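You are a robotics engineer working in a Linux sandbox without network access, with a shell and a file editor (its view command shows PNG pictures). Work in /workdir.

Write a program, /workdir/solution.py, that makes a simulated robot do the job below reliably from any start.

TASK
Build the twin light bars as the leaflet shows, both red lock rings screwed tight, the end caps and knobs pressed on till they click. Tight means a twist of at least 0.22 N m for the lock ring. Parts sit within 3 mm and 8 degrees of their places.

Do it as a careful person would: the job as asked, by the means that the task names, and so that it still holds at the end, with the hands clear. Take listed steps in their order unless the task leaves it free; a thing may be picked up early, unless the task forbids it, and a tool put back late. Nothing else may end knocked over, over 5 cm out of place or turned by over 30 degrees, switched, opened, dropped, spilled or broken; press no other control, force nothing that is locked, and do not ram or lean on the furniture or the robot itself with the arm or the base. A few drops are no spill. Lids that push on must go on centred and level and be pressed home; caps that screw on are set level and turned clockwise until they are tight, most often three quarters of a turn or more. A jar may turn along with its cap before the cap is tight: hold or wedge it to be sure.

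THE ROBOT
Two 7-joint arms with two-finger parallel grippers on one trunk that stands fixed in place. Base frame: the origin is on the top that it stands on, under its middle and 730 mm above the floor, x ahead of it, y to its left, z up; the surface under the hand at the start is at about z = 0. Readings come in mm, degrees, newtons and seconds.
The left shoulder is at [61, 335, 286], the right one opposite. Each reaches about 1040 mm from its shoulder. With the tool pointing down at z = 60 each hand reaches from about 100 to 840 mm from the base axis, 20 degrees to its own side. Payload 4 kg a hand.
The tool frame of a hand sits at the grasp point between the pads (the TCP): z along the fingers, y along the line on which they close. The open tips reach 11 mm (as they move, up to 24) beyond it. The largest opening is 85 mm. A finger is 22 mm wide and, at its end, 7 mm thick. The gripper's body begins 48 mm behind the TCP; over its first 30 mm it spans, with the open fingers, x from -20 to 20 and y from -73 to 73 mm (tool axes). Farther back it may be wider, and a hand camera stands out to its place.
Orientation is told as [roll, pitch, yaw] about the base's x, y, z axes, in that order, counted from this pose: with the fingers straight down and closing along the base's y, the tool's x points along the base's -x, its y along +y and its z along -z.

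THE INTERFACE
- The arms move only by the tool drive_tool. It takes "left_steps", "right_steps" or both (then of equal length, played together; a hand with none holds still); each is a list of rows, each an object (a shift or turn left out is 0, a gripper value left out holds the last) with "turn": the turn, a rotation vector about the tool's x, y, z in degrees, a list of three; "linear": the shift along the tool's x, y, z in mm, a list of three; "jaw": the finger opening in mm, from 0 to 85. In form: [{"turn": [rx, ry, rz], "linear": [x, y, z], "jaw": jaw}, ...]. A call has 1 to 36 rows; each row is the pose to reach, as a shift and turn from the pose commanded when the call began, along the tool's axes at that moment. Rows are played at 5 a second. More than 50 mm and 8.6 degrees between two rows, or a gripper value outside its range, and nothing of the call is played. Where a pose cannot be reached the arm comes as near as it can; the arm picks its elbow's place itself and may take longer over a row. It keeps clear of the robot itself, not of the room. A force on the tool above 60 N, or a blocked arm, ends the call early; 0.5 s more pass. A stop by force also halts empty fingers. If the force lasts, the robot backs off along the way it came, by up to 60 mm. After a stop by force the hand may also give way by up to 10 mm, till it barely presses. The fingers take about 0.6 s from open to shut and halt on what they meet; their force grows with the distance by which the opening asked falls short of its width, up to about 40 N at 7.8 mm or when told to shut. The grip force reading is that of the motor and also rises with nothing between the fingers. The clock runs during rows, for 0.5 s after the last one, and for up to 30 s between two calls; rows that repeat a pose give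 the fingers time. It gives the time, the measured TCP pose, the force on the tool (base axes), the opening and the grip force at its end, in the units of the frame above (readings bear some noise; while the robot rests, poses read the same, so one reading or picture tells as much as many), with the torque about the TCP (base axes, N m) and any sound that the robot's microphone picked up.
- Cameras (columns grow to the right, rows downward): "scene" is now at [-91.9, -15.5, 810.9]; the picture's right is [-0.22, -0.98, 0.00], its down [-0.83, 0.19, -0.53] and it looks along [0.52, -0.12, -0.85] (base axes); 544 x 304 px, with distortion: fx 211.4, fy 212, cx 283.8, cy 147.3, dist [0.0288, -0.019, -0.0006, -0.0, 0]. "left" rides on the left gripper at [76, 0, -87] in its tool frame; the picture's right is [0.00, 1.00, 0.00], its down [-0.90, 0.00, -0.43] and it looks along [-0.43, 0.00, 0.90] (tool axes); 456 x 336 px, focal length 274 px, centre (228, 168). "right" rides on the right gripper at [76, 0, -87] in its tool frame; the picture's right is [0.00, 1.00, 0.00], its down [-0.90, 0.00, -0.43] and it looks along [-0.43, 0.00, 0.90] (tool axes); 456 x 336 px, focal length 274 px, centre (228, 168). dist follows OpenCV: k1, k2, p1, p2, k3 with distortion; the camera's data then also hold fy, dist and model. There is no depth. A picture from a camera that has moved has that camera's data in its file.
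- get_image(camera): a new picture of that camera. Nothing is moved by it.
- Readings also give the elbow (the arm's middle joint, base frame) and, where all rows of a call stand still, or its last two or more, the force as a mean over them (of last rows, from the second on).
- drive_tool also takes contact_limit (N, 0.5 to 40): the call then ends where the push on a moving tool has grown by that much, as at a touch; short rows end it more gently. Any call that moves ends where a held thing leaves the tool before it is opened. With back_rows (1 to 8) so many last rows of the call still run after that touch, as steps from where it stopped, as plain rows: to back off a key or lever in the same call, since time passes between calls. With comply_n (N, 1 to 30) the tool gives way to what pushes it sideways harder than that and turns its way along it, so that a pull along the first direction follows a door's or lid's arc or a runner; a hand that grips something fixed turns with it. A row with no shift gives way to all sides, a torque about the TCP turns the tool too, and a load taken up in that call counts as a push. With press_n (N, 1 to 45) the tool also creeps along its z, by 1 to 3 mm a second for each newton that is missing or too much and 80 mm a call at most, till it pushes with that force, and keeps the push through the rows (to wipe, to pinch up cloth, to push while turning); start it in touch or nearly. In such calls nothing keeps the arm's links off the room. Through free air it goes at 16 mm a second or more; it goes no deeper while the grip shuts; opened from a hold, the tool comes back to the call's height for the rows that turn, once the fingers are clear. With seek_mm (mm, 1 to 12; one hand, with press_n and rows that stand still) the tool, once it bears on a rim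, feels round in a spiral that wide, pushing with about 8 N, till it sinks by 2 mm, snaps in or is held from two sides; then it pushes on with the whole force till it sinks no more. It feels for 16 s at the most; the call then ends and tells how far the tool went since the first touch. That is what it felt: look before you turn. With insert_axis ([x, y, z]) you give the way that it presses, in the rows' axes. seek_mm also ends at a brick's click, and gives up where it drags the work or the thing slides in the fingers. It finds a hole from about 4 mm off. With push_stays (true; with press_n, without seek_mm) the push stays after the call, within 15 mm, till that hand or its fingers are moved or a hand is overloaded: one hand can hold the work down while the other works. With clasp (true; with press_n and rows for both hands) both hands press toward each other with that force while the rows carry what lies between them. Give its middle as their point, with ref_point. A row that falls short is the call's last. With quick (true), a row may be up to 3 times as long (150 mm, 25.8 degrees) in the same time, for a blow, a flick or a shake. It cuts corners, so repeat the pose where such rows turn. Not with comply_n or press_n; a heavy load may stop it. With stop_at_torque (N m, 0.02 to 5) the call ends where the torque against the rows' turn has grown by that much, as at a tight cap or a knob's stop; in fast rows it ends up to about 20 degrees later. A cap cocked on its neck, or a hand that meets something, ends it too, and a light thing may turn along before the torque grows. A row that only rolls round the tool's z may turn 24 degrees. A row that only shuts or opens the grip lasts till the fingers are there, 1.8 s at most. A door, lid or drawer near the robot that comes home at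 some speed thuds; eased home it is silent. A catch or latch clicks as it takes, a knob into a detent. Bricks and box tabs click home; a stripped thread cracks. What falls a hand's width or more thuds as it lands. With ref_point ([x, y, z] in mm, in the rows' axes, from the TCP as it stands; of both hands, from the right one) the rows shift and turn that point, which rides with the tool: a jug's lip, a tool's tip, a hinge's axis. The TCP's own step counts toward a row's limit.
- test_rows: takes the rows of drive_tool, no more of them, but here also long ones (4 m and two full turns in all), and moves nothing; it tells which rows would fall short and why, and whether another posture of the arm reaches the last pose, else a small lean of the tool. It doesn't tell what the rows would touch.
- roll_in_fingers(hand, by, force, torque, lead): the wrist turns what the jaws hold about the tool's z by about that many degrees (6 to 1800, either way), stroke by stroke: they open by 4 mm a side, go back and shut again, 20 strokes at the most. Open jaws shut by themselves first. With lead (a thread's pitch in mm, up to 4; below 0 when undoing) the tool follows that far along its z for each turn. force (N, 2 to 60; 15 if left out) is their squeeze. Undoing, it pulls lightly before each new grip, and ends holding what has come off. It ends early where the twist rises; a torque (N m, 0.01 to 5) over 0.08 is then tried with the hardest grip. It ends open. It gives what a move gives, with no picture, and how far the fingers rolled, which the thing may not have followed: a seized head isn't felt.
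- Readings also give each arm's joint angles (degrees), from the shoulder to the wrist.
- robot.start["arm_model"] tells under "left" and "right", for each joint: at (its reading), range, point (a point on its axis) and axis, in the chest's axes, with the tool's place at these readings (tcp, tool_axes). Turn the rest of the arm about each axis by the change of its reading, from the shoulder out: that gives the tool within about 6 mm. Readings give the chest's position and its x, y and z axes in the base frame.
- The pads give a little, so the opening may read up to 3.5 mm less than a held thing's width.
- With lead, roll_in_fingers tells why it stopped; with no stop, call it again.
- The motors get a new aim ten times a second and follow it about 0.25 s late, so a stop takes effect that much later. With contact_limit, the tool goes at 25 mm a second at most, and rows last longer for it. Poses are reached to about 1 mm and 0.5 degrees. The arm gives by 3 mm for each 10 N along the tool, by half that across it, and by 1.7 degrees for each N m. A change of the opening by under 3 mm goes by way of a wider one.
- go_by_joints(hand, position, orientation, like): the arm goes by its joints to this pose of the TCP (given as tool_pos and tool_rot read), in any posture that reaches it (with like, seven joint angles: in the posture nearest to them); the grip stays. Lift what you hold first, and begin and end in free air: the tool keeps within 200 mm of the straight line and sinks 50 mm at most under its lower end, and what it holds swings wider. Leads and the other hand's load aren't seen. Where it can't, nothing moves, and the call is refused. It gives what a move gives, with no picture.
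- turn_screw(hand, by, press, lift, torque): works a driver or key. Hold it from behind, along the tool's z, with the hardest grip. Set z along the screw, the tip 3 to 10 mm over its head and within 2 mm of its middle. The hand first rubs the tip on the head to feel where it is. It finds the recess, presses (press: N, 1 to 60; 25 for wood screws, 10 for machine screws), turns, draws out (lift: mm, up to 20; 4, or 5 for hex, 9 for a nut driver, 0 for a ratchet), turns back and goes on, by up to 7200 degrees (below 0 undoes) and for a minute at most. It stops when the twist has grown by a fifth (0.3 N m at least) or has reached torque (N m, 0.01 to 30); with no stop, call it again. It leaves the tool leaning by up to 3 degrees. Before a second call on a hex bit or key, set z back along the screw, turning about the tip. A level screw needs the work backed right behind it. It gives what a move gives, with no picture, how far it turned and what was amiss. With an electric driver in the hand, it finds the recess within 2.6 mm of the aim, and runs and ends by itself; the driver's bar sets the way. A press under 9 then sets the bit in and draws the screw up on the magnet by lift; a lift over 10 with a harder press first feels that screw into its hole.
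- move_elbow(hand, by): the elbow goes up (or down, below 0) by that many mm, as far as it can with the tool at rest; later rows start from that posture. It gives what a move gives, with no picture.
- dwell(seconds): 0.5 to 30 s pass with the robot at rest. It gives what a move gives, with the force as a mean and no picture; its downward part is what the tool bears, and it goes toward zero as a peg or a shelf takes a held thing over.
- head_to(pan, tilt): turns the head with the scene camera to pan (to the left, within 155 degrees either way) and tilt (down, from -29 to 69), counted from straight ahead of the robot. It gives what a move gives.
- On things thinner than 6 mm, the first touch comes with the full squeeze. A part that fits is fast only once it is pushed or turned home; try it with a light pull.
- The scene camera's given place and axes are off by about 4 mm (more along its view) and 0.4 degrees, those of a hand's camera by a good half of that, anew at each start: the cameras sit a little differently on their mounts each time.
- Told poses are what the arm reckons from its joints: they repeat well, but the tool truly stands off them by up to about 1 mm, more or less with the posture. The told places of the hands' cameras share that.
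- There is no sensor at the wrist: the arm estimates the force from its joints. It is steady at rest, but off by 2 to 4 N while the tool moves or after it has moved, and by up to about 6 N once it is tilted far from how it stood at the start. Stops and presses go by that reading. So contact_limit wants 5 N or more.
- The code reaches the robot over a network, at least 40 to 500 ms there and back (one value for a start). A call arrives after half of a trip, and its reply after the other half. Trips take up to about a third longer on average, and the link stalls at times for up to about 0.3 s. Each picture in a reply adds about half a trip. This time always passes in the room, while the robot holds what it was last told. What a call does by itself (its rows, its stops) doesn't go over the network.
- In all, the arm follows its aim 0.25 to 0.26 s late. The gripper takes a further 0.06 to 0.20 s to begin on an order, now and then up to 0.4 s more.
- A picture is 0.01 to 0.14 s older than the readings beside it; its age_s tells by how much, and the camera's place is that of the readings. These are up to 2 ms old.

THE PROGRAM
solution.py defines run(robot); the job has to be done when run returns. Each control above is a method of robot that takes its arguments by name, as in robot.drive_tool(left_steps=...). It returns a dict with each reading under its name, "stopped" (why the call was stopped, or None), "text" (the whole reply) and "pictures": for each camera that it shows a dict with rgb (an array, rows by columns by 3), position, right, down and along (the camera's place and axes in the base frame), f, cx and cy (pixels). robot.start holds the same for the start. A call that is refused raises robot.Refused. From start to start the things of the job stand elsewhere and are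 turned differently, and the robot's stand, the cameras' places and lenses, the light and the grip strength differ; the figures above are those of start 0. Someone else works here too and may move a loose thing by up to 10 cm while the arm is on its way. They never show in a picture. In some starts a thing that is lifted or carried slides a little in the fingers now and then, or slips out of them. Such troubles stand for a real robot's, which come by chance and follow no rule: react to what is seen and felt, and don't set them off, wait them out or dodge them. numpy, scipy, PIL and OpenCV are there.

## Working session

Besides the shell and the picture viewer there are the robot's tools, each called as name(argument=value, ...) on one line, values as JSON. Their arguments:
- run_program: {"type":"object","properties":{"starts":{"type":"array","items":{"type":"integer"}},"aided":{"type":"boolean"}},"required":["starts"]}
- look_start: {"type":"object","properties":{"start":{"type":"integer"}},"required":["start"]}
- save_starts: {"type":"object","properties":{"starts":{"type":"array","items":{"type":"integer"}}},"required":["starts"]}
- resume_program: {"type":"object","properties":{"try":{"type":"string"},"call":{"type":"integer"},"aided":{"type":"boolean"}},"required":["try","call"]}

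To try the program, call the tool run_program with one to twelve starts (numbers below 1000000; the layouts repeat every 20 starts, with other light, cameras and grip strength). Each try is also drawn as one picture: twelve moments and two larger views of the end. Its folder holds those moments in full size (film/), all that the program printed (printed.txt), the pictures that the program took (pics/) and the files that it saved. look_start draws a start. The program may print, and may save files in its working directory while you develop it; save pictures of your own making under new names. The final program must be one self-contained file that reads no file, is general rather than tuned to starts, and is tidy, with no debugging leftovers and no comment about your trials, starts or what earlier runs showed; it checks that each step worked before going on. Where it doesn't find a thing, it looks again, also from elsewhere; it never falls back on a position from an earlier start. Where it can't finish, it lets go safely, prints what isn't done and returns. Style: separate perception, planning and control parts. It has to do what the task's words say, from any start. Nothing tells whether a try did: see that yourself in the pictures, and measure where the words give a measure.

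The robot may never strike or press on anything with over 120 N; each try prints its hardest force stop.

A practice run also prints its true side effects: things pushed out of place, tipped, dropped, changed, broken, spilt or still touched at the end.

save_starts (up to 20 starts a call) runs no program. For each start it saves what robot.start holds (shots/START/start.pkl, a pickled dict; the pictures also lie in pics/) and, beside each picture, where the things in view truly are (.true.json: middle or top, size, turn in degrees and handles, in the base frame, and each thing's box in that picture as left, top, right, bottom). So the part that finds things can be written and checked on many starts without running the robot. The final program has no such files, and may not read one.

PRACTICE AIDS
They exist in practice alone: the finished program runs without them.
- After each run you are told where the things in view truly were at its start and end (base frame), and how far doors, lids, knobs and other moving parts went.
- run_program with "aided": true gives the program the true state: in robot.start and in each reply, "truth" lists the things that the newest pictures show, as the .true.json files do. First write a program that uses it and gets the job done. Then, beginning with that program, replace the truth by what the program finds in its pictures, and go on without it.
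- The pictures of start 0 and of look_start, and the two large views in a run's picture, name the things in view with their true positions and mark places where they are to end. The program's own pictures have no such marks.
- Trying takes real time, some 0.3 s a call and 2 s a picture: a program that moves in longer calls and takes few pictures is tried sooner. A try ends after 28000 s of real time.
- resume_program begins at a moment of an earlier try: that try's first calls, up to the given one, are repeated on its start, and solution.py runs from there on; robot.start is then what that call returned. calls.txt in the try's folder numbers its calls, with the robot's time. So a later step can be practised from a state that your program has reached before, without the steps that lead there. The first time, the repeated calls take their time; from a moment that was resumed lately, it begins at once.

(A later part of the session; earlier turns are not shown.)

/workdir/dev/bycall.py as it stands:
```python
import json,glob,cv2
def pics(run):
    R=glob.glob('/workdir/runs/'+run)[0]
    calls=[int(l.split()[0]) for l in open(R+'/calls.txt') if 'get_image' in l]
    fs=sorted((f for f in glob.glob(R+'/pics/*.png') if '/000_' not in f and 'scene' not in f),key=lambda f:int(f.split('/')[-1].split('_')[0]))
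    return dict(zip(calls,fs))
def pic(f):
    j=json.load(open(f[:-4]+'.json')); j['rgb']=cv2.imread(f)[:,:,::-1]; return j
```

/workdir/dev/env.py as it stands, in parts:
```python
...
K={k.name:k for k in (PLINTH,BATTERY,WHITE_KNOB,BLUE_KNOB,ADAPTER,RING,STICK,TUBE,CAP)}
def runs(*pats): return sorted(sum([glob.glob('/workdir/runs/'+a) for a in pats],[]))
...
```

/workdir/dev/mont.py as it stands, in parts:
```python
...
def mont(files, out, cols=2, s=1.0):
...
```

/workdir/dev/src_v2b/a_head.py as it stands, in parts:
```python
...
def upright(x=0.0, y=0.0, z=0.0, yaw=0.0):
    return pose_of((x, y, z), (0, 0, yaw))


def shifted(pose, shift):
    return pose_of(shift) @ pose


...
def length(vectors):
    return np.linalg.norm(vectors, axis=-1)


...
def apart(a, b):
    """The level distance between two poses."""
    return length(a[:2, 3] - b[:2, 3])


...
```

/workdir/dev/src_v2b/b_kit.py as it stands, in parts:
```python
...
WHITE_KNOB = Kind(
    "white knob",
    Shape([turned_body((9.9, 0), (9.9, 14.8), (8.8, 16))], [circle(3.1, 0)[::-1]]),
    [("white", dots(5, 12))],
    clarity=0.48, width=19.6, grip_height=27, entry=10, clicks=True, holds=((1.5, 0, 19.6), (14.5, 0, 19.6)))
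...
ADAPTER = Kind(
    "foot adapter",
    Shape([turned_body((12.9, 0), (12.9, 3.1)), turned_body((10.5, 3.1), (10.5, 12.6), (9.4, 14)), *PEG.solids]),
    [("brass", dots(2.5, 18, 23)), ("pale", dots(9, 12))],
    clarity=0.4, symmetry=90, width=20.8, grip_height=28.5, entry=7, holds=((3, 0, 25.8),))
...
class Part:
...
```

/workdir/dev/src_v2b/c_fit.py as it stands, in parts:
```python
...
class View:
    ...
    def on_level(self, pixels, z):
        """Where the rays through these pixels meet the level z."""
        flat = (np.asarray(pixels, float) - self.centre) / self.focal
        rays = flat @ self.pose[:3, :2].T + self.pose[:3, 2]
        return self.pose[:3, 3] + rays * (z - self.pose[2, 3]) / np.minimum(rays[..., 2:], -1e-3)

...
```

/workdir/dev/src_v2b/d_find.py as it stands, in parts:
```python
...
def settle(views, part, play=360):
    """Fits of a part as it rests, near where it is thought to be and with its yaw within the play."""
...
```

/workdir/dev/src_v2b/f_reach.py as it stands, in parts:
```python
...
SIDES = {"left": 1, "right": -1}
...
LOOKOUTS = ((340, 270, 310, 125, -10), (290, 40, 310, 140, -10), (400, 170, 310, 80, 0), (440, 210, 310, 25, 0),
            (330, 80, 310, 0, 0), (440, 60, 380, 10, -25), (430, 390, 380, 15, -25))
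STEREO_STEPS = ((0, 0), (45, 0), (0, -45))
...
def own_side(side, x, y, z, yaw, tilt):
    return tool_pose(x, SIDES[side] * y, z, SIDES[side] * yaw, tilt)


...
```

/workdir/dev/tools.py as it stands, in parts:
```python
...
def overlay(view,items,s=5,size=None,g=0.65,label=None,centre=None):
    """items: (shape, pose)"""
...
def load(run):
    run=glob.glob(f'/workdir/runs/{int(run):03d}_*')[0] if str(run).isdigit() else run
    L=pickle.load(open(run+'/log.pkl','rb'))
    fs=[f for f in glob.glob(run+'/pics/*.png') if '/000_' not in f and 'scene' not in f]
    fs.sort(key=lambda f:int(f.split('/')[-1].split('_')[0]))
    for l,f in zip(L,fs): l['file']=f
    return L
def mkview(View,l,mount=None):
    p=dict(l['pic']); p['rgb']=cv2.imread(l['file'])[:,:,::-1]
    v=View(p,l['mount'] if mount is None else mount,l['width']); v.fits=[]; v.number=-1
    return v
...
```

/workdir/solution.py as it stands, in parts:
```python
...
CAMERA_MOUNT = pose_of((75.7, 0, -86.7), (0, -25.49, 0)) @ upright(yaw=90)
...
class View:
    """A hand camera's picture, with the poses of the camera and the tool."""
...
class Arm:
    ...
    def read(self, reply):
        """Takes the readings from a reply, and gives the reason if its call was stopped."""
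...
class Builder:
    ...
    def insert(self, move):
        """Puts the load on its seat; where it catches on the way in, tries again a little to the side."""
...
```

run_program(starts=[303,304,305,306,307,312,315])

```text
start 303: the program ran to its end; ended at 939 s after 431 calls; force stops 0; side effects: none; picture: runs/029_start303/film.png
truly, at the start (base frame, mm): light bar plinth middle [348.0, -97.0, 24.0], turned -91.0 degrees; foot adapter middle [231.0, 152.0, 13.0], turned 164.0 degrees; light stick middle [484.0, -156.0, 54.0], turned -31.0 degrees; diffuser tube middle [429.0, 64.0, 39.0], turned -8.0 degrees; light stick middle [144.0, -9.0, 54.0], turned -48.0 degrees; diffuser tube middle [486.0, -18.0, 39.0], turned -176.0 degrees; foot adapter middle [441.0, -278.0, 13.0], turned 61.0 degrees; light stick middle [435.0, -143.0, 54.0], turned -1.0 degrees; diffuser tube middle [257.0, -167.0, 39.0], turned 71.0 degrees; light stick middle [403.0, -419.0, 54.0], turned 60.0 degrees; diffuser tube middle [204.0, -249.0, 39.0], turned -165.0 degrees; battery pack middle [99.0, 84.0, 15.0], turned 99.0 degrees; lock ring middle [220.0, 81.0, 8.0], turned -133.0 degrees; end cap middle [211.0, -52.0, 10.0], turned 112.0 degrees; blue knob middle [484.0, -218.0, 8.0], turned -174.0 degrees; lock ring middle [275.0, -333.0, 8.0], turned -40.0 degrees
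truly, at the end (base frame, mm): light bar plinth middle [348.0, -97.0, 24.0], turned -91.0 degrees; diffuser tube middle [350.0, -3.0, 109.0], turned -20.0 degrees; light stick middle [350.0, -2.0, 204.0], turned -92.0 degrees; diffuser tube middle [350.0, -1.0, 205.0], turned -169.0 degrees; light stick middle [350.0, -2.0, 108.0], turned -2.0 degrees; diffuser tube middle [345.0, -191.0, 109.0], turned 80.0 degrees; light stick middle [346.0, -192.0, 204.0], turned 88.0 degrees; diffuser tube middle [346.0, -191.0, 205.0], turned -146.0 degrees; battery pack middle [365.0, -97.0, 27.0], turned 89.0 degrees; lock ring middle [349.0, -2.0, 39.0], turned -168.0 degrees; end cap middle [350.0, -2.0, 256.0], turned 131.0 degrees; blue knob middle [323.0, -68.0, 37.0], turned 144.0 degrees; lock ring middle [346.0, -192.0, 39.0], turned -45.0 degrees; end cap middle [346.0, -192.0, 256.0], turned -26.0 degrees; white knob middle [322.0, -124.0, 37.0], turned -23.0 degrees; side grip middle [490.0, 400.0, 45.0], turned -90.0 degrees
The twin light bars are built.

start 304: the program ran to its end; ended at 1166 s after 508 calls; force stops 0; side effects: none; picture: runs/029_start304/film.png
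truly, at the start (base frame, mm): light bar plinth middle [414.0, -41.0, 24.0], turned -91.0 degrees; foot adapter middle [162.0, 65.0, 13.0], turned -178.0 degrees; light stick middle [120.0, 243.0, 54.0], turned 3.0 degrees; diffuser tube middle [248.0, 232.0, 39.0], turned 28.0 degrees; light stick middle [558.0, 256.0, 54.0], turned 115.0 degrees; diffuser tube middle [273.0, 126.0, 39.0], turned -86.0 degrees; foot adapter middle [458.0, -273.0, 13.0], turned 106.0 degrees; light stick middle [163.0, -147.0, 54.0], turned -177.0 degrees; diffuser tube middle [139.0, -219.0, 39.0], turned -139.0 degrees; light stick middle [363.0, -266.0, 54.0], turned 161.0 degrees; diffuser tube middle [262.0, -94.0, 39.0], turned 156.0 degrees; battery pack middle [287.0, 27.0, 15.0], turned 0.0 degrees; lock ring middle [345.0, 155.0, 8.0], turned 102.0 degrees; end cap middle [438.0, 146.0, 10.0], turned 102.0 degrees; blue knob middle [408.0, 246.0, 8.0], turned -30.0 degrees; lock ring middle [269.0, -355.0, 8.0], turned 115.0 degrees
truly, at the end (base frame, mm): light bar plinth middle [414.0, -41.0, 24.0], turned -91.0 degrees; light stick middle [413.0, -136.0, 204.0], turned 0.0 degrees; diffuser tube middle [412.0, -136.0, 205.0], turned -13.0 degrees; diffuser tube middle [414.0, 55.0, 109.0], turned -96.0 degrees; diffuser tube middle [415.0, 55.0, 205.0], turned -179.0 degrees; diffuser tube middle [413.0, -136.0, 109.0], turned 87.0 degrees; battery pack middle [431.0, -41.0, 27.0], turned -91.0 degrees; lock ring middle [415.0, 54.0, 39.0], turned 76.0 degrees; end cap middle [415.0, 55.0, 256.0], turned 101.0 degrees; blue knob middle [389.0, -12.0, 37.0], turned -9.0 degrees; lock ring middle [413.0, -136.0, 39.0], turned -136.0 degrees; end cap middle [413.0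, -136.0, 256.0], turned 119.0 degrees; white knob middle [389.0, -68.0, 37.0], turned -140.0 degrees; side grip middle [490.0, 500.0, 45.0], turned -90.0 degrees; side grip middle [490.0, 438.0, 45.0], turned -90.0 degrees; video lamp middle [412.0, 490.0, 26.0], turned -90.0 degrees
Setback: the white knob is not where it was.
The twin light bars are built.

start 305: the program ran to its end; ended at 978 s after 433 calls; force stops 0; side effects: none; picture: runs/029_start305/film.png
truly, at the start (base frame, mm): light bar plinth middle [338.0, -11.0, 24.0], turned -90.0 degrees; foot adapter middle [470.0, 50.0, 13.0], turned 55.0 degrees; light stick middle [232.0, 87.0, 54.0], turned 71.0 degrees; diffuser tube middle [312.0, 235.0, 39.0], turned -166.0 degrees; light stick middle [439.0, 113.0, 54.0], turned -87.0 degrees; diffuser tube middle [476.0, 243.0, 39.0], turned -53.0 degrees; foot adapter middle [310.0, -211.0, 13.0], turned -18.0 degrees; light stick middle [435.0, -365.0, 54.0], turned -31.0 degrees; diffuser tube middle [378.0, -195.0, 39.0], turned -179.0 degrees; light stick middle [481.0, -85.0, 54.0], turned 4.0 degrees; diffuser tube middle [250.0, -252.0, 39.0], turned 177.0 degrees; battery pack middle [128.0, 205.0, 15.0], turned 91.0 degrees; lock ring middle [437.0, 174.0, 8.0], turned 99.0 degrees; end cap middle [434.0, -1.0, 10.0], turned -94.0 degrees; blue knob middle [222.0, -150.0, 8.0], turned -168.0 degrees; lock ring middle [378.0, -260.0, 8.0], turned -52.0 degrees
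truly, at the end (base frame, mm): light bar plinth middle [338.0, -11.0, 24.0], turned -90.0 degrees; diffuser tube middle [338.0, 84.0, 205.0], turned -176.0 degrees; diffuser tube middle [339.0, 85.0, 109.0], turned -84.0 degrees; light stick middle [338.0, -105.0, 204.0], turned -1.0 degrees; diffuser tube middle [337.0, -105.0, 109.0], turned -159.0 degrees; light stick middle [337.0, -106.0, 108.0], turned -1.0 degrees; diffuser tube middle [338.0, -105.0, 205.0], turned -172.0 degrees; battery pack middle [355.0, -11.0, 27.0], turned 90.0 degrees; lock ring middle [338.0, 84.0, 39.0], turned -7.0 degrees; end cap middle [338.0, 84.0, 256.0], turned -104.0 degrees; blue knob middle [313.0, 17.0, 37.0], turned -119.0 degrees; lock ring middle [337.0, -106.0, 39.0], turned -84.0 degrees; end cap middle [338.0, -105.0, 256.0], turned 15.0 degrees; white knob middle [313.0, -39.0, 37.0], turned 133.0 degrees; side grip middle [490.0, 500.0, 45.0], turned -90.0 degrees; side grip middle [490.0, 438.0, 45.0], turned -90.0 degrees
The twin light bars are built.

start 306: the program ran to its end; ended at 1138 s after 494 calls; force stops 0; side effects: none; picture: runs/029_start306/film.png
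truly, at the start (base frame, mm): light bar plinth middle [263.0, -36.0, 24.0], turned -79.0 degrees; foot adapter middle [369.0, -72.0, 13.0], turned 27.0 degrees; light stick middle [243.0, 177.0, 54.0], turned -65.0 degrees; diffuser tube middle [435.0, 264.0, 39.0], turned 75.0 degrees; light stick middle [215.0, 278.0, 54.0], turned -143.0 degrees; diffuser tube middle [148.0, 46.0, 39.0], turned 81.0 degrees; foot adapter middle [442.0, -250.0, 13.0], turned 76.0 degrees; light stick middle [391.0, 37.0, 54.0], turned 69.0 degrees; diffuser tube middle [385.0, -166.0, 39.0], turned -25.0 degrees; light stick middle [135.0, -113.0, 54.0], turned 89.0 degrees; diffuser tube middle [252.0, -362.0, 39.0], turned 120.0 degrees; battery pack middle [43.0, -213.0, 15.0], turned 96.0 degrees; lock ring middle [112.0, 192.0, 8.0], turned 161.0 degrees; end cap middle [418.0, 129.0, 10.0], turned 160.0 degrees; blue knob middle [448.0, 24.0, 8.0], turned 89.0 degrees; lock ring middle [154.0, -175.0, 8.0], turned 86.0 degrees
truly, at the end (base frame, mm): light bar plinth middle [263.0, -36.0, 24.0], turned -79.0 degrees; light stick middle [245.0, 57.0, 204.0], turned -79.0 degrees; diffuser tube middle [245.0, 57.0, 205.0], turned 22.0 degrees; light stick middle [282.0, -129.0, 204.0], turned -169.0 degrees; diffuser tube middle [245.0, 58.0, 109.0], turned 62.0 degrees; light stick middle [245.0, 57.0, 108.0], turned 11.0 degrees; diffuser tube middle [281.0, -129.0, 109.0], turned -34.0 degrees; diffuser tube middle [282.0, -128.0, 205.0], turned 142.0 degrees; battery pack middle [280.0, -32.0, 27.0], turned -79.0 degrees; lock ring middle [245.0, 57.0, 39.0], turned 159.0 degrees; end cap middle [245.0, 57.0, 256.0], turned 171.0 degrees; blue knob middle [233.0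, -13.0, 37.0], turned -120.0 degrees; lock ring middle [281.0, -129.0, 39.0], turned 122.0 degrees; end cap middle [282.0, -129.0, 256.0], turned -156.0 degrees; white knob middle [244.0, -68.0, 37.0], turned -153.0 degrees; side grip middle [440.0, 500.0, 45.0], turned -90.0 degrees
Setback: no way is found to take the battery pack.
The twin light bars are built.

start 307: the program ran to its end; ended at 1185 s after 500 calls; force stops 0; side effects: none; picture: runs/029_start307/film.png
truly, at the start (base frame, mm): light bar plinth middle [345.0, -35.0, 24.0], turned -94.0 degrees; foot adapter middle [232.0, 260.0, 13.0], turned -82.0 degrees; light stick middle [446.0, -45.0, 54.0], turned 147.0 degrees; diffuser tube middle [487.0, 128.0, 39.0], turned 129.0 degrees; light stick middle [486.0, 215.0, 54.0], turned -164.0 degrees; diffuser tube middle [488.0, 26.0, 39.0], turned -126.0 degrees; foot adapter middle [249.0, -346.0, 13.0], turned 138.0 degrees; light stick middle [450.0, -186.0, 54.0], turned 53.0 degrees; diffuser tube middle [481.0, -111.0, 39.0], turned 94.0 degrees; light stick middle [446.0, -251.0, 54.0], turned 153.0 degrees; diffuser tube middle [213.0, -143.0, 39.0], turned -41.0 degrees; battery pack middle [190.0, -66.0, 15.0], turned 53.0 degrees; lock ring middle [157.0, 233.0, 8.0], turned 1.0 degrees; end cap middle [309.0, 232.0, 10.0], turned -142.0 degrees; blue knob middle [395.0, 229.0, 8.0], turned 130.0 degrees; lock ring middle [171.0, -221.0, 8.0], turned 123.0 degrees
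truly, at the end (base frame, mm): light bar plinth middle [345.0, -35.0, 24.0], turned -94.0 degrees; light stick middle [351.0, 60.0, 108.0], turned 179.0 degrees; diffuser tube middle [338.0, -129.0, 205.0], turned 75.0 degrees; light stick middle [338.0, -129.0, 204.0], turned 87.0 degrees; diffuser tube middle [351.0, 59.0, 109.0], turned -131.0 degrees; light stick middle [351.0, 60.0, 204.0], turned -4.0 degrees; diffuser tube middle [339.0, -129.0, 109.0], turned 101.0 degrees; light stick middle [338.0, -129.0, 108.0], turned 176.0 degrees; diffuser tube middle [350.0, 60.0, 205.0], turned -15.0 degrees; battery pack middle [362.0, -36.0, 27.0], turned 86.0 degrees; lock ring middle [351.0, 60.0, 39.0], turned 29.0 degrees; end cap middle [338.0, -129.0, 256.0], turned -176.0 degrees; blue knob middle [322.0, -5.0, 37.0], turned 146.0 degrees; lock ring middle [339.0, -130.0, 39.0], turned 126.0 degrees; end cap middle [351.0, 60.0, 256.0], turned -85.0 degrees; white knob middle [318.0, -61.0, 37.0], turned 115.0 degrees
Setback: the light stick has slid in the fingers.
The twin light bars are built.

start 312: the program ran to its end; ended at 1063 s after 440 calls; force stops 0; side effects: none; picture: runs/029_start312/film.png
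truly, at the start (base frame, mm): light bar plinth middle [342.0, 21.0, 24.0], turned -91.0 degrees; foot adapter middle [148.0, -197.0, 13.0], turned 123.0 degrees; light stick middle [475.0, -24.0, 54.0], turned 33.0 degrees; diffuser tube middle [186.0, 359.0, 39.0], turned -116.0 degrees; light stick middle [251.0, -23.0, 54.0], turned -123.0 degrees; diffuser tube middle [217.0, 76.0, 39.0], turned -72.0 degrees; foot adapter middle [427.0, 101.0, 13.0], turned 80.0 degrees; light stick middle [104.0, -127.0, 54.0], turned 168.0 degrees; diffuser tube middle [168.0, -267.0, 39.0], turned -115.0 degrees; light stick middle [445.0, -88.0, 54.0], turned -131.0 degrees; diffuser tube middle [256.0, -223.0, 39.0], turned -151.0 degrees; battery pack middle [107.0, 152.0, 15.0], turned 76.0 degrees; lock ring middle [458.0, 232.0, 8.0], turned 73.0 degrees; end cap middle [443.0, 46.0, 10.0], turned -131.0 degrees; blue knob middle [184.0, 184.0, 8.0], turned -152.0 degrees; lock ring middle [266.0, -374.0, 8.0], turned 174.0 degrees
truly, at the end (base frame, mm): light bar plinth middle [342.0, 21.0, 24.0], turned -91.0 degrees; light stick middle [344.0, 116.0, 204.0], turned 89.0 degrees; diffuser tube middle [340.0, -73.0, 205.0], turned -107.0 degrees; light stick middle [344.0, 116.0, 108.0], turned -91.0 degrees; diffuser tube middle [344.0, 115.0, 109.0], turned -82.0 degrees; diffuser tube middle [344.0, 116.0, 205.0], turned -136.0 degrees; light stick middle [340.0, -74.0, 108.0], turned -180.0 degrees; diffuser tube middle [340.0, -73.0, 109.0], turned -131.0 degrees; battery pack middle [359.0, 21.0, 27.0], turned 89.0 degrees; lock ring middle [344.0, 116.0, 39.0], turned 22.0 degrees; end cap middle [344.0, 116.0, 256.0], turned -132.0 degrees; blue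 knob middle [318.0, 49.0, 37.0], turned 127.0 degrees; lock ring middle [340.0, -74.0, 39.0], turned -154.0 degrees; end cap middle [340.0, -74.0, 256.0], turned 95.0 degrees; white knob middle [317.0, -7.0, 37.0], turned -162.0 degrees; side grip middle [490.0, 500.0, 45.0], turned -90.0 degrees
The twin light bars are built.

start 315: the program ran to its end; ended at 1066 s after 480 calls; force stops 0; side effects: none; picture: runs/029_start315/film.png
truly, at the start (base frame, mm): light bar plinth middle [340.0, 27.0, 24.0], turned -84.0 degrees; foot adapter middle [202.0, -90.0, 13.0], turned -62.0 degrees; light stick middle [194.0, 313.0, 54.0], turned -121.0 degrees; diffuser tube middle [177.0, 121.0, 39.0], turned 0.0 degrees; light stick middle [168.0, 231.0, 54.0], turned -41.0 degrees; diffuser tube middle [448.0, -91.0, 39.0], turned -117.0 degrees; foot adapter middle [175.0, -161.0, 13.0], turned -97.0 degrees; light stick middle [404.0, -155.0, 54.0], turned -10.0 degrees; diffuser tube middle [152.0, -211.0, 39.0], turned 166.0 degrees; light stick middle [263.0, -187.0, 54.0], turned -35.0 degrees; diffuser tube middle [171.0, -369.0, 39.0], turned -152.0 degrees; battery pack middle [340.0, -197.0, 15.0], turned -94.0 degrees; lock ring middle [435.0, 246.0, 8.0], turned -99.0 degrees; end cap middle [466.0, 102.0, 10.0], turned -118.0 degrees; blue knob middle [451.0, -17.0, 8.0], turned -21.0 degrees; lock ring middle [482.0, -178.0, 8.0], turned 92.0 degrees
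truly, at the end (base frame, mm): light bar plinth middle [340.0, 27.0, 24.0], turned -84.0 degrees; light stick middle [349.0, -68.0, 204.0], turned -84.0 degrees; diffuser tube middle [331.0, 121.0, 109.0], turned -25.0 degrees; light stick middle [331.0, 121.0, 108.0], turned 6.0 degrees; diffuser tube middle [350.0, -69.0, 109.0], turned -101.0 degrees; light stick middle [350.0, -68.0, 108.0], turned 6.0 degrees; diffuser tube middle [331.0, 120.0, 205.0], turned -158.0 degrees; light stick middle [331.0, 121.0, 204.0], turned 6.0 degrees; diffuser tube middle [349.0, -68.0, 205.0], turned -116.0 degrees; battery pack middle [357.0, 29.0, 27.0], turned -84.0 degrees; lock ring middle [331.0, 121.0, 39.0], turned -138.0 degrees; end cap middle [331.0, 121.0, 256.0], turned -112.0 degrees; blue knob middle [312.0, 52.0, 37.0], turned 4.0 degrees; lock ring middle [349.0, -68.0, 39.0], turned 154.0 degrees; end cap middle [349.0, -68.0, 256.0], turned -24.0 degrees; side grip middle [490.0, 500.0, 45.0], turned -90.0 degrees
Setback: the battery pack slipped out of the fingers.
The twin light bars are built.
```

```bash
cd /workdir/dev; md5sum ../solution.py
awk '$1>104 && $1<215{printf "%s:%s:%s ", $1,$2,substr($4,1,3)}' ../runs/029_start306/calls.txt | sed 's/dri/d/g; s/get/I/g'; echo
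cat > /tmp/end.py <<'E'
import sys; sys.path.insert(0,'/workdir/dev')
from bycall import *
exec(open('/workdir/dev/env.py').read())
P={316:(345,-110),317:(333,58),318:(295,-10),319:(361,4),300:(317,-47),301:(307,20),302:(327,-28),303:(348,-97),304:(414,-41),305:(338,-11),306:(263,-36),307:(345,-35),312:(342,21),315:(340,27)}
ims=[]
for s,(x,y) in P.items():
    fs=list(pics(f'02[89]_start{s}').values())
    for f in fs[-1:] if s!=315 else (fs[-1],fs[-6]):
        v=View(pic(f),CAMERA_MOUNT,30)
        ims.append(cv2.resize(overlay(v,[],1,None,g=0.8,label=str(s)),None,fx=0.72,fy=0.72,interpolation=cv2.INTER_AREA))
mont(ims,'/tmp/a.png',4)
E
python3 /tmp/end.py
```

```text
47b1ab9633c7d7ff2cbb13917faffcb8  ../solution.py
105:157.1:d 106:157.2:I 107:160.3:d 108:160.4:I 109:180.0:tes 110:180.7:tes 111:181.3:tes 112:181.9:tes 113:182.6:tes 114:183.2:tes 115:183.8:tes 116:184.6:tes 117:185.3:tes 118:186.1:tes 119:188.7:d 120:193.3:d 121:193.5:I 122:196.4:d 123:196.5:I 124:199.5:d 125:199.6:I 126:202.3:d 127:202.4:I 128:204.8:d 129:204.9:I 130:207.2:d 131:207.3:I 132:210.8:d 133:210.9:I 134:215.4:d 135:218.8:go_ 136:221.5:d 137:221.6:I 138:224.4:d 139:224.5:I 140:227.6:d 141:227.7:I 142:230.3:d 143:230.4:I 144:232.9:d 145:233.0:I 146:235.3:d 147:235.4:I 148:238.9:d 149:238.9:I 150:246.1:d 151:246.2:tes 152:254.4:d 153:257.2:d 154:257.3:I 155:258.4:d 156:261.2:d 157:261.3:I 158:262.9:d 159:269.9:d 160:270.0:I 161:272.1:d 162:274.1:d 163:275.3:d 164:278.5:d 165:285.4:d 166:285.5:I 167:289.8:d 168:289.9:I 169:294.2:d 170:294.3:I 171:297.7:d 172:297.8:I 173:299.1:tes 174:302.8:d 175:302.9:I 176:303.9:d 177:306.8:d 178:306.9:I 179:308.6:d 180:311.4:d 181:311.5:I 182:313.0:d 183:314.4:d 184:314.5:I 185:315.6:d 186:319.5:d 187:320.5:d 188:322.3:d 189:322.4:I 190:329.1:d 191:331.6:go_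 192:331.8:tes 193:337.8:d 194:337.9:I 195:339.0:d 196:341.8:d 197:341.9:I 198:343.1:d 199:346.1:d 200:346.2:I 201:347.8:d 202:349.1:d 203:349.2:I 204:350.3:d 205:353.2:d 206:354.4:d 207:356.2:d 208:356.3:I 209:362.7:d 210:362.8:tes 211:369.0:d 212:369.1:I 213:370.2:d 214:373.0:d 
```

View /tmp/a.png

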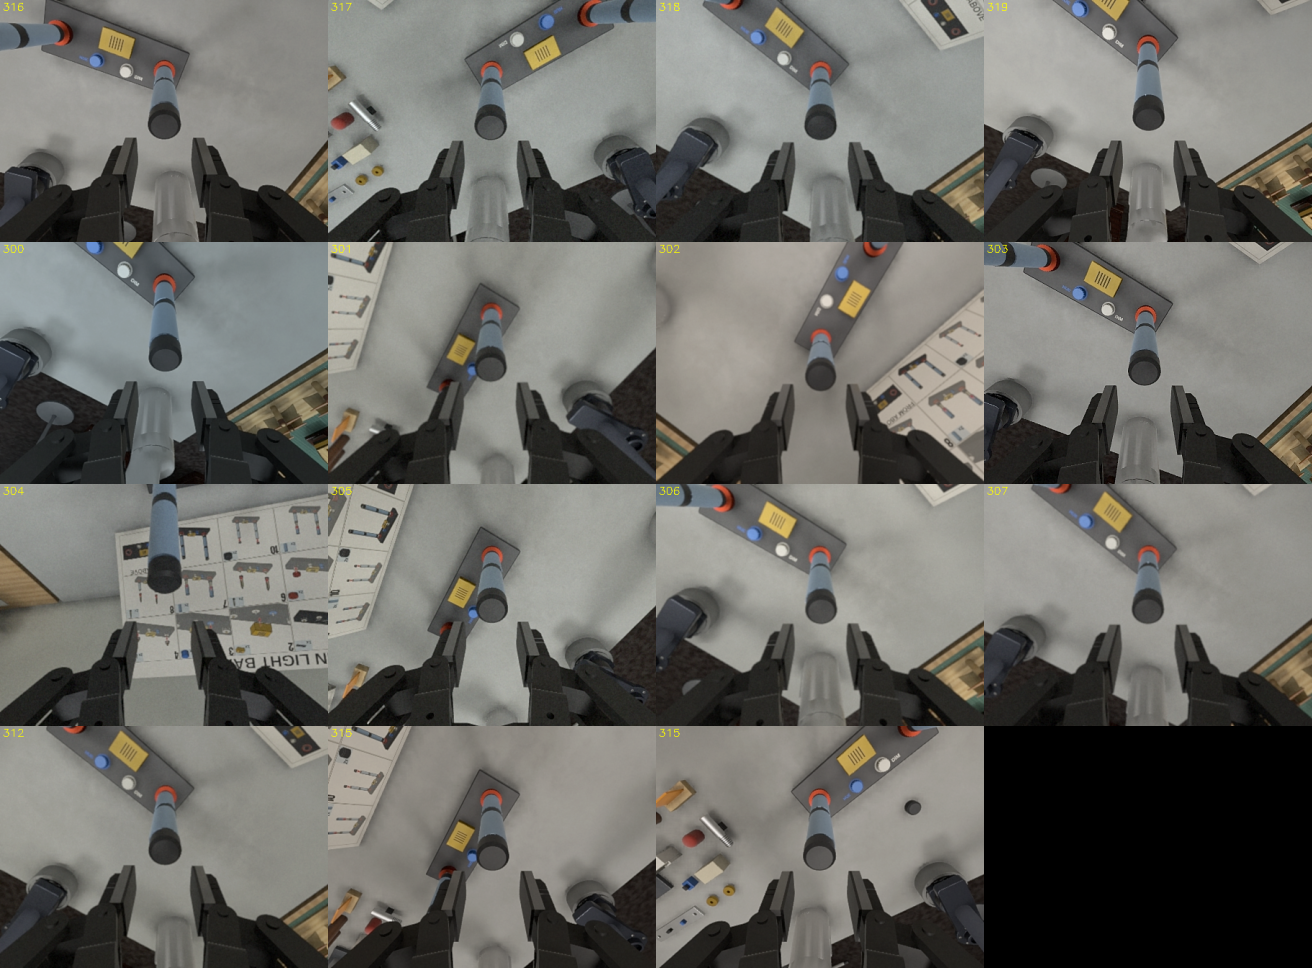

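```bash
cd /workdir/dev; awk '$1>104 && $1<300{printf "%s:%s ", $1,substr($4,1,3)}' ../runs/028_start318/calls.txt | sed 's/[0-9]*:dri /d/g; s/:get//g'; echo
cat > /tmp/s318.py <<'E'
import sys; sys.path.insert(0,'/workdir/dev')
from bycall import *
exec(open('/workdir/dev/env.py').read())
F=pics('028_start318'); ims=[]
look=np.array([own_side(s,x+dx,y+dy,*r)[:3,3] for s in SIDES for x,y,*r in LOOKOUTS for dx,dy in STEREO_STEPS])
for n,f in F.items():
    if not 108<n<330: continue
    v=View(pic(f),CAMERA_MOUNT,30)
    if length(look-v.tool[:3,3]).min()<6: continue
    print(n,f.split('_')[-1][0],v.tool[:3,3].round(),end='; ')
    ims.append(cv2.resize(overlay(v,[],1,None,g=0.8,label=str(n)),None,fx=0.5,fy=0.5,interpolation=cv2.INTER_AREA))
mont(ims[:36],'/tmp/a.png',6)
E
python3 /tmp/s318.py
```

```text
105 d107 108:tes d110 dd113 dd116 dd119 dddd124 d126:tes dd129 dd132:go_ d134 d136 d138 d140 d142 d144 d146 dd149 d151 d153 d155 d157 d159 d161 dd164 d166 d168 d170 d172 d174 d176 d178 dd181 d183 dd186:go_ dd189 dddd194 d196 d198 d200 d202 d204 d206 d208 dd211:go_ d213 d215 d217 d219 220:tes d222 dd225:go_ d227 d229 d231 d233 d235 d237 d239 dd242 d244 d246 d248 d250 d252 d254 dd257 d259 d261 d263 d265 dd268 d270 d272 d274 d276 d278 ddd282:go_ d284 ddd288 dd291:go_ dd294 d296 d298 d
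110 l [ 71. -76.  93.]; 113 l [ 71. -77.  43.]; 116 l [311. -26.  91.]; 119 l [311.  -2.  76.]; 124 l [311.  -3. 105.]; 129 r [165. 316.  78.]; 164 r [269. -39. 106.]; 166 r [125. -39. 196.]; 168 r [103.   4. 194.]; 170 r [125.  49. 197.]; 172 r [338.  -7. 140.]; 174 r [365.  -4. 109.]; 176 r [337.  22. 109.]; 178 r [335.  -5. 140.]; 181 r [130. 240. 180.]; 183 r [160. 292. 182.]; 189 r [  8. 239. 249.]; 194 r [296. -13. 146.]; 196 r [324. -10. 114.]; 198 r [295.  17. 114.]; 200 r [293. -10. 145.]; 202 r [-31. 147.  85.]; 204 r [-55. 163.  87.]; 206 r [-83. 135.  86.]; 208 r [-40. 160. 113.]; 213 r [156.  14. 132.]; 215 r [142.  36. 100.]; 217 r [140.  60. 133.]; 219 r [156.  25. 134.]; 222 r [72. 96. 77.]; 257 r [269. -39. 106.]; 259 r [339.  -7. 100.]; 261 r [340.  -5. 101.]; 263 r [338.  -2.  99.]; 265 r [341.  -6. 192.]; 268 r [290. -10. 154.]; 270 r [318.  -8. 123.]; 272 r [289.  20. 123.]; 274 r [288.  -8. 153.]; 276 r [ 79.  45. 313.]; 278 r [-119.   82.  217.]; 284 r [ 25.  14. 230.]; 288 r [  9. -61. 211.]; 294 r [ 30. 148. 101.]; 296 r [ 24. 149. 102.]; 298 r [ 24. 147. 101.]; 300 r [ 40. 171.  96.]; 304 l [194. 381. 191.]; 306 l [191. 330. 140.]; 308 l [196. 278. 189.]; 314 r [169. 314.  79.]; 317 r [170. 313.  29.]; 321 r [288. -35.  88.]; 324 r [264. -39.  74.]; 329 r [265. -39. 108.]; 
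```

View /tmp/a.png

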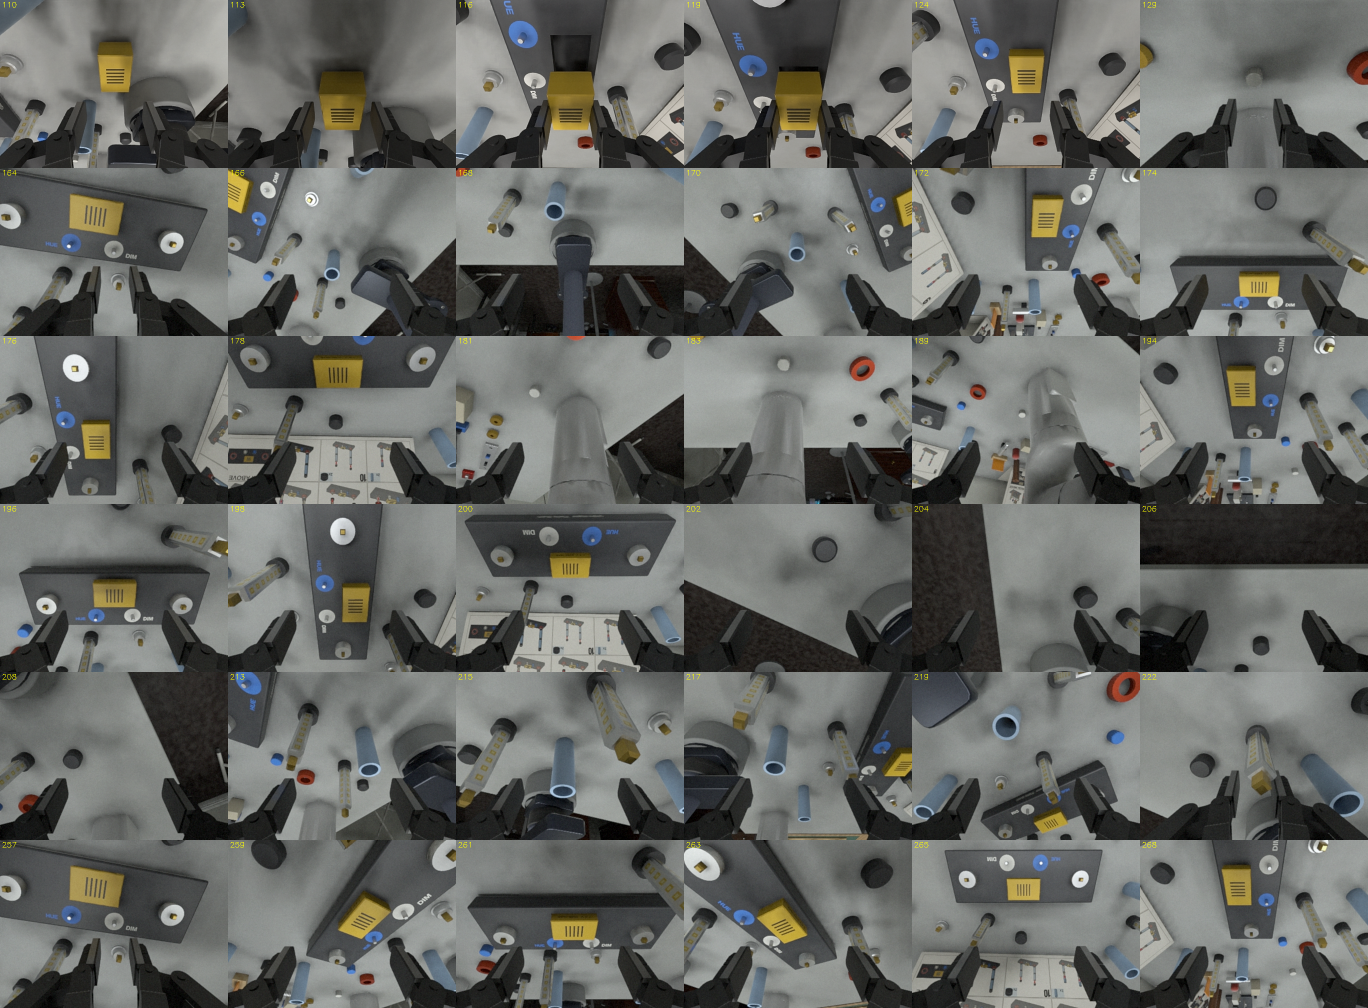

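```bash
cd /workdir/dev
grep -n "def locate" -A14 src/e_depth.py; for k in "white knob" "blue knob" "foot adapter" "light stick" "lock ring" "diffuser tube" "end cap" "battery pack"; do echo -n "$k: "; grep -h "locate $k" ../runs/02[0-7]*/notes.txt | awk '{print $(NF-1)"/"$NF}' | sort -n | head -16 | tr '\n' ' '; echo; done
cat > /tmp/wk.py <<'E'
import sys; sys.path.insert(0,'/workdir/dev')
from bycall import *
exec(open('/workdir/dev/env.py').read())
ims=[]
for r,k in (('026_start210',57),('028_start317',55),('028_start318',55),('028_start319',55),('029_start304',55)):
    f=list(pics(r).values())[k]; v=View(pic(f),CAMERA_MOUNT,35)
    ims.append(overlay(v,[],1,None,g=1,label=r))
v=View(pic(pics('028_start318')[314]),CAMERA_MOUNT,35); ims.append(overlay(v,[],1,None,g=1,label='318 second'))
mont(ims,'/tmp/a.png',3)
E
python3 /tmp/wk.py
```

```text
201:    def locate(self, view, part):
202-        """Brings a loose part's pose up to date, and tells how well it is seen: from 1 up, plainly."""
203-        fits = settle([unblocked(view, part, self.known())], part, play=90 if part.stands else 6)
204-        fit = max(fits, key=lambda fit: fit.support * (3 + fit.colour))
205-        plainness = fit.support / (0.8 * part.kind.clarity)
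206-        if part.kind is ADAPTER and part.stands:
207-            peg = fit_pose([view], PEG, fit.pose, (0.5, 0.5, 0, 0, 0, 8), reaches=(2, 2, 1.5, 1.5, 1.5))
208-            fit.pose = upright(*fit.pose[:3, 3], yaw_of(peg.pose))
209-        note("locate", part.kind.name, fit.pose[:3, 3], fit.pose[:2, 3] - part.pose[:2, 3], round(angle_between(fit.pose, part.pose)), round(fit.colour, 2), round(fit.support, 2))  #DEV
210-        view.fits.append((part.kind.name, fit.pose))  #DEV
211-        if plainness > 1:
212-            part.pose = fit.pose
213-        return plainness
214-
215-    def follow_plinth(self, view):
white knob: 0.0/0.67 0.0/0.67 0/0.0 0/0.17 0/0.26 0/0.27 0/0.3 0/0.31 0/0.32 0/0.32 0/0.34 0/0.36 0/0.37 0/0.39 0/0.4 0/0.43 
blue knob: 0.0/0.0 0/0.0 0/0.5 0/0.6 0/0.68 0/0.71 0/0.75 0/0.76 0/0.78 0/0.78 0/0.85 0/0.87 0/0.87 0/0.89 0/0.9 0/0.92 
foot adapter: 0/0.43 0/0.44 0/0.46 0/0.48 0/0.53 0/0.55 0/0.57 0/0.57 0/0.58 0/0.59 0/0.7 0.02/0.46 0.03/0.0 0.03/0.0 0.03/0.01 0.03/0.01 
light stick: 0/0.61 0/0.61 0/0.61 0/0.62 0/0.65 0/0.66 0/0.66 0/0.66 0/0.66 0/0.67 0/0.68 0/0.71 0/0.73 0/0.73 0/0.73 0/0.74 
lock ring: 0.0/0.03 0/0.0 0/0.57 0/0.57 0/0.58 0/0.6 0/0.61 0/0.63 0/0.63 0/0.63 0/0.64 0/0.65 0/0.66 0/0.66 0/0.66 0/0.67 
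diffuser tube: 0/0.59 0/0.6 0/0.63 0/0.63 0/0.64 0/0.64 0/0.64 0/0.64 0/0.64 0/0.65 0/0.65 0/0.66 0/0.66 0/0.66 0/0.67 0/0.67 
end cap: 0/0.51 0/0.52 0/0.6 0/0.61 0/0.61 0/0.65 0/0.67 0/0.68 0/0.69 0/0.71 0/0.72 0/0.73 0/0.75 0/0.79 0/0.79 0/0.79 
battery pack: 0.0/0.0 0/0.76 0/0.8 0/0.82 0/0.83 0/0.84 0/0.85 0/0.86 0/0.87 0/0.87 0/0.88 0/0.88 0/0.89 0/0.9 0/0.9 0/0.9 
```

View /tmp/a.png

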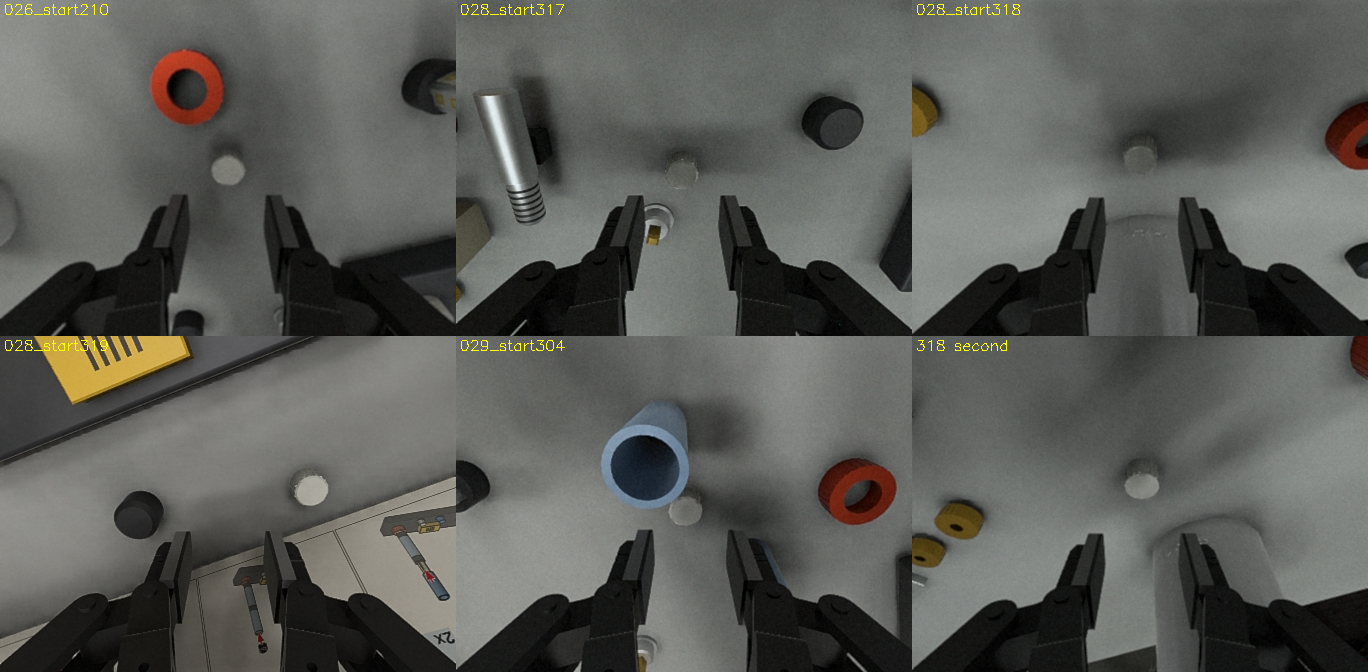

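```bash
cd /workdir/dev; cat > /tmp/wk2.py <<'E'
import sys; sys.path.insert(0,'/workdir/dev')
from bycall import *
exec(open('/workdir/dev/env.py').read())
import collections
def sup(v,kind,p):
    fits=settle([v],Part(kind,p),play=90); f=max(fits,key=lambda fit: fit.support*(3+fit.colour)); return f
print('unaided:',end=' ')
for r,k in (('026_start210',57),('028_start317',55),('028_start318',55),('028_start319',55),('029_start304',55)):
    v=View(pic(list(pics(r).values())[k]),CAMERA_MOUNT,35.6)
    best=max((sup(v,WHITE_KNOB,upright(*v.on_level((228,y),8)[:2])) for y in (150,158,166,174)),key=lambda f:f.support)
    print(r[-3:],round(best.support,2),end='; ')
print()
P=collections.defaultdict(list); A=collections.defaultdict(list); G=collections.defaultdict(list); AT=collections.defaultdict(list)
for run in runs('02[0-357]_*','01[789]_*'):
    try: L=load(run)
    except Exception: continue
    for i,l in enumerate(L):
        if l['tag'] not in('above','at') or not l['fits'] or 'file' not in l: continue
        n,p=l['fits'][0]; kind=K[n]
        if kind not in (WHITE_KNOB,ADAPTER) and i%5 or not Part(kind,p).stands: continue
        v=mkview(View,l); T=l['truth'] or []
        here=any(t['name']==n and length(np.subtract(t['centre'][:2],p[:2,3]))<4 for t in T)
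        if l['tag']=='at':
            if here: AT[n].append(sup(v,kind,p).support)
            continue
        (P if here else G)[n].append(sup(v,kind,p).support)
        for d in ((0,36),(0,-36),(36,0),(30,30),(30,-30)):
            q=shifted(p,v.tool[:3,:2]@d*(1,1,0))
            if all(length(np.subtract(t['centre'][:2],q[:2,3]))>34 for t in T):
                f=sup(v,kind,q)
                if apart(f.pose,p)>10: A[n].append(f.support)
for n in P:
    print(n,len(P[n]),'present low',np.sort(P[n])[:8],'\n   at',np.sort(AT[n])[:8],'\n   gone',np.sort(G[n]),'\n   bare',len(A[n]),np.percentile(A[n],(50,90,95,99,100)),'thr %.2f'%(0.8*K[n].clarity))
E
python3 /tmp/wk2.py
```

```text
unaided: 210 0.5; 317 0.36; 318 0.36; 319 0.01; 304 0.61; 
battery pack 15 present low [0.89 0.91 0.93 0.93 0.93 0.93 0.94 0.94] 
   at [0.82 0.92 0.94] 
   gone [] 
   bare 71 [0.15 0.23 0.31 0.4  0.46] thr 0.44
foot adapter 103 present low [0.54 0.58 0.58 0.59 0.59 0.6  0.61 0.61] 
   at [0.54 0.56 0.57 0.57 0.57 0.59 0.59 0.59] 
   gone [0.   0.   0.   0.01 0.01] 
   bare 516 [0.   0.02 0.05 0.11 0.28] thr 0.32
blue knob 10 present low [0.85 0.87 0.88 0.89 0.9  0.91 0.94 0.95] 
   at [0.8  0.82 0.86] 
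   gone [] 
   bare 41 [0.   0.03 0.05 0.11 0.15] thr 0.46
lock ring 16 present low [0.67 0.7  0.72 0.73 0.74 0.77 0.78 0.78] 
   at [0.72 0.73 0.73 0.73 0.73 0.74 0.76 0.77] 
   gone [0.] 
   bare 84 [0.06 0.09 0.09 0.11 0.11] thr 0.38
light stick 52 present low [0.59 0.59 0.64 0.64 0.64 0.65 0.66 0.66] 
   at [0.67 0.7  0.72 0.74 0.74 0.75 0.76 0.76] 
   gone [] 
   bare 252 [0.01 0.2  0.22 0.26 0.28] thr 0.29
diffuser tube 51 present low [0.56 0.58 0.62 0.62 0.64 0.64 0.64 0.64] 
   at [0.69 0.72 0.73 0.74 0.76 0.77 0.77 0.78] 
   gone [] 
   bare 253 [0.05 0.11 0.13 0.14 0.17] thr 0.36
end cap 16 present low [0.75 0.76 0.82 0.84 0.84 0.85 0.86 0.89] 
   at [0.8  0.81 0.81 0.84] 
   gone [0.66 0.84 0.84 0.88 0.88 0.9  0.9  0.9  0.93 0.94] 
   bare 130 [0.03 0.12 0.17 0.2  0.23] thr 0.44
white knob 4 present low [0.49 0.59 0.67 0.69] 
   at [0.36 0.36 0.49 0.74] 
   gone [0.35 0.4  0.4  0.46 0.49 0.51 0.52 0.53 0.54 0.54 0.54 0.55 0.55 0.55 0.55 0.56 0.56 0.57 0.57 0.57 0.57 0.57 0.57 0.58 0.58 0.58 0.59 0.61 0.61 0.61 0.61 0.62 0.63
 0.64 0.64 0.64 0.64 0.64 0.66 0.67 0.67 0.68 0.68 0.69 0.7  0.7  0.7  0.71 0.72 0.72 0.73 0.75 0.76 0.77] 
   bare 260 [0.   0.1  0.17 0.24 0.46] thr 0.38
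```

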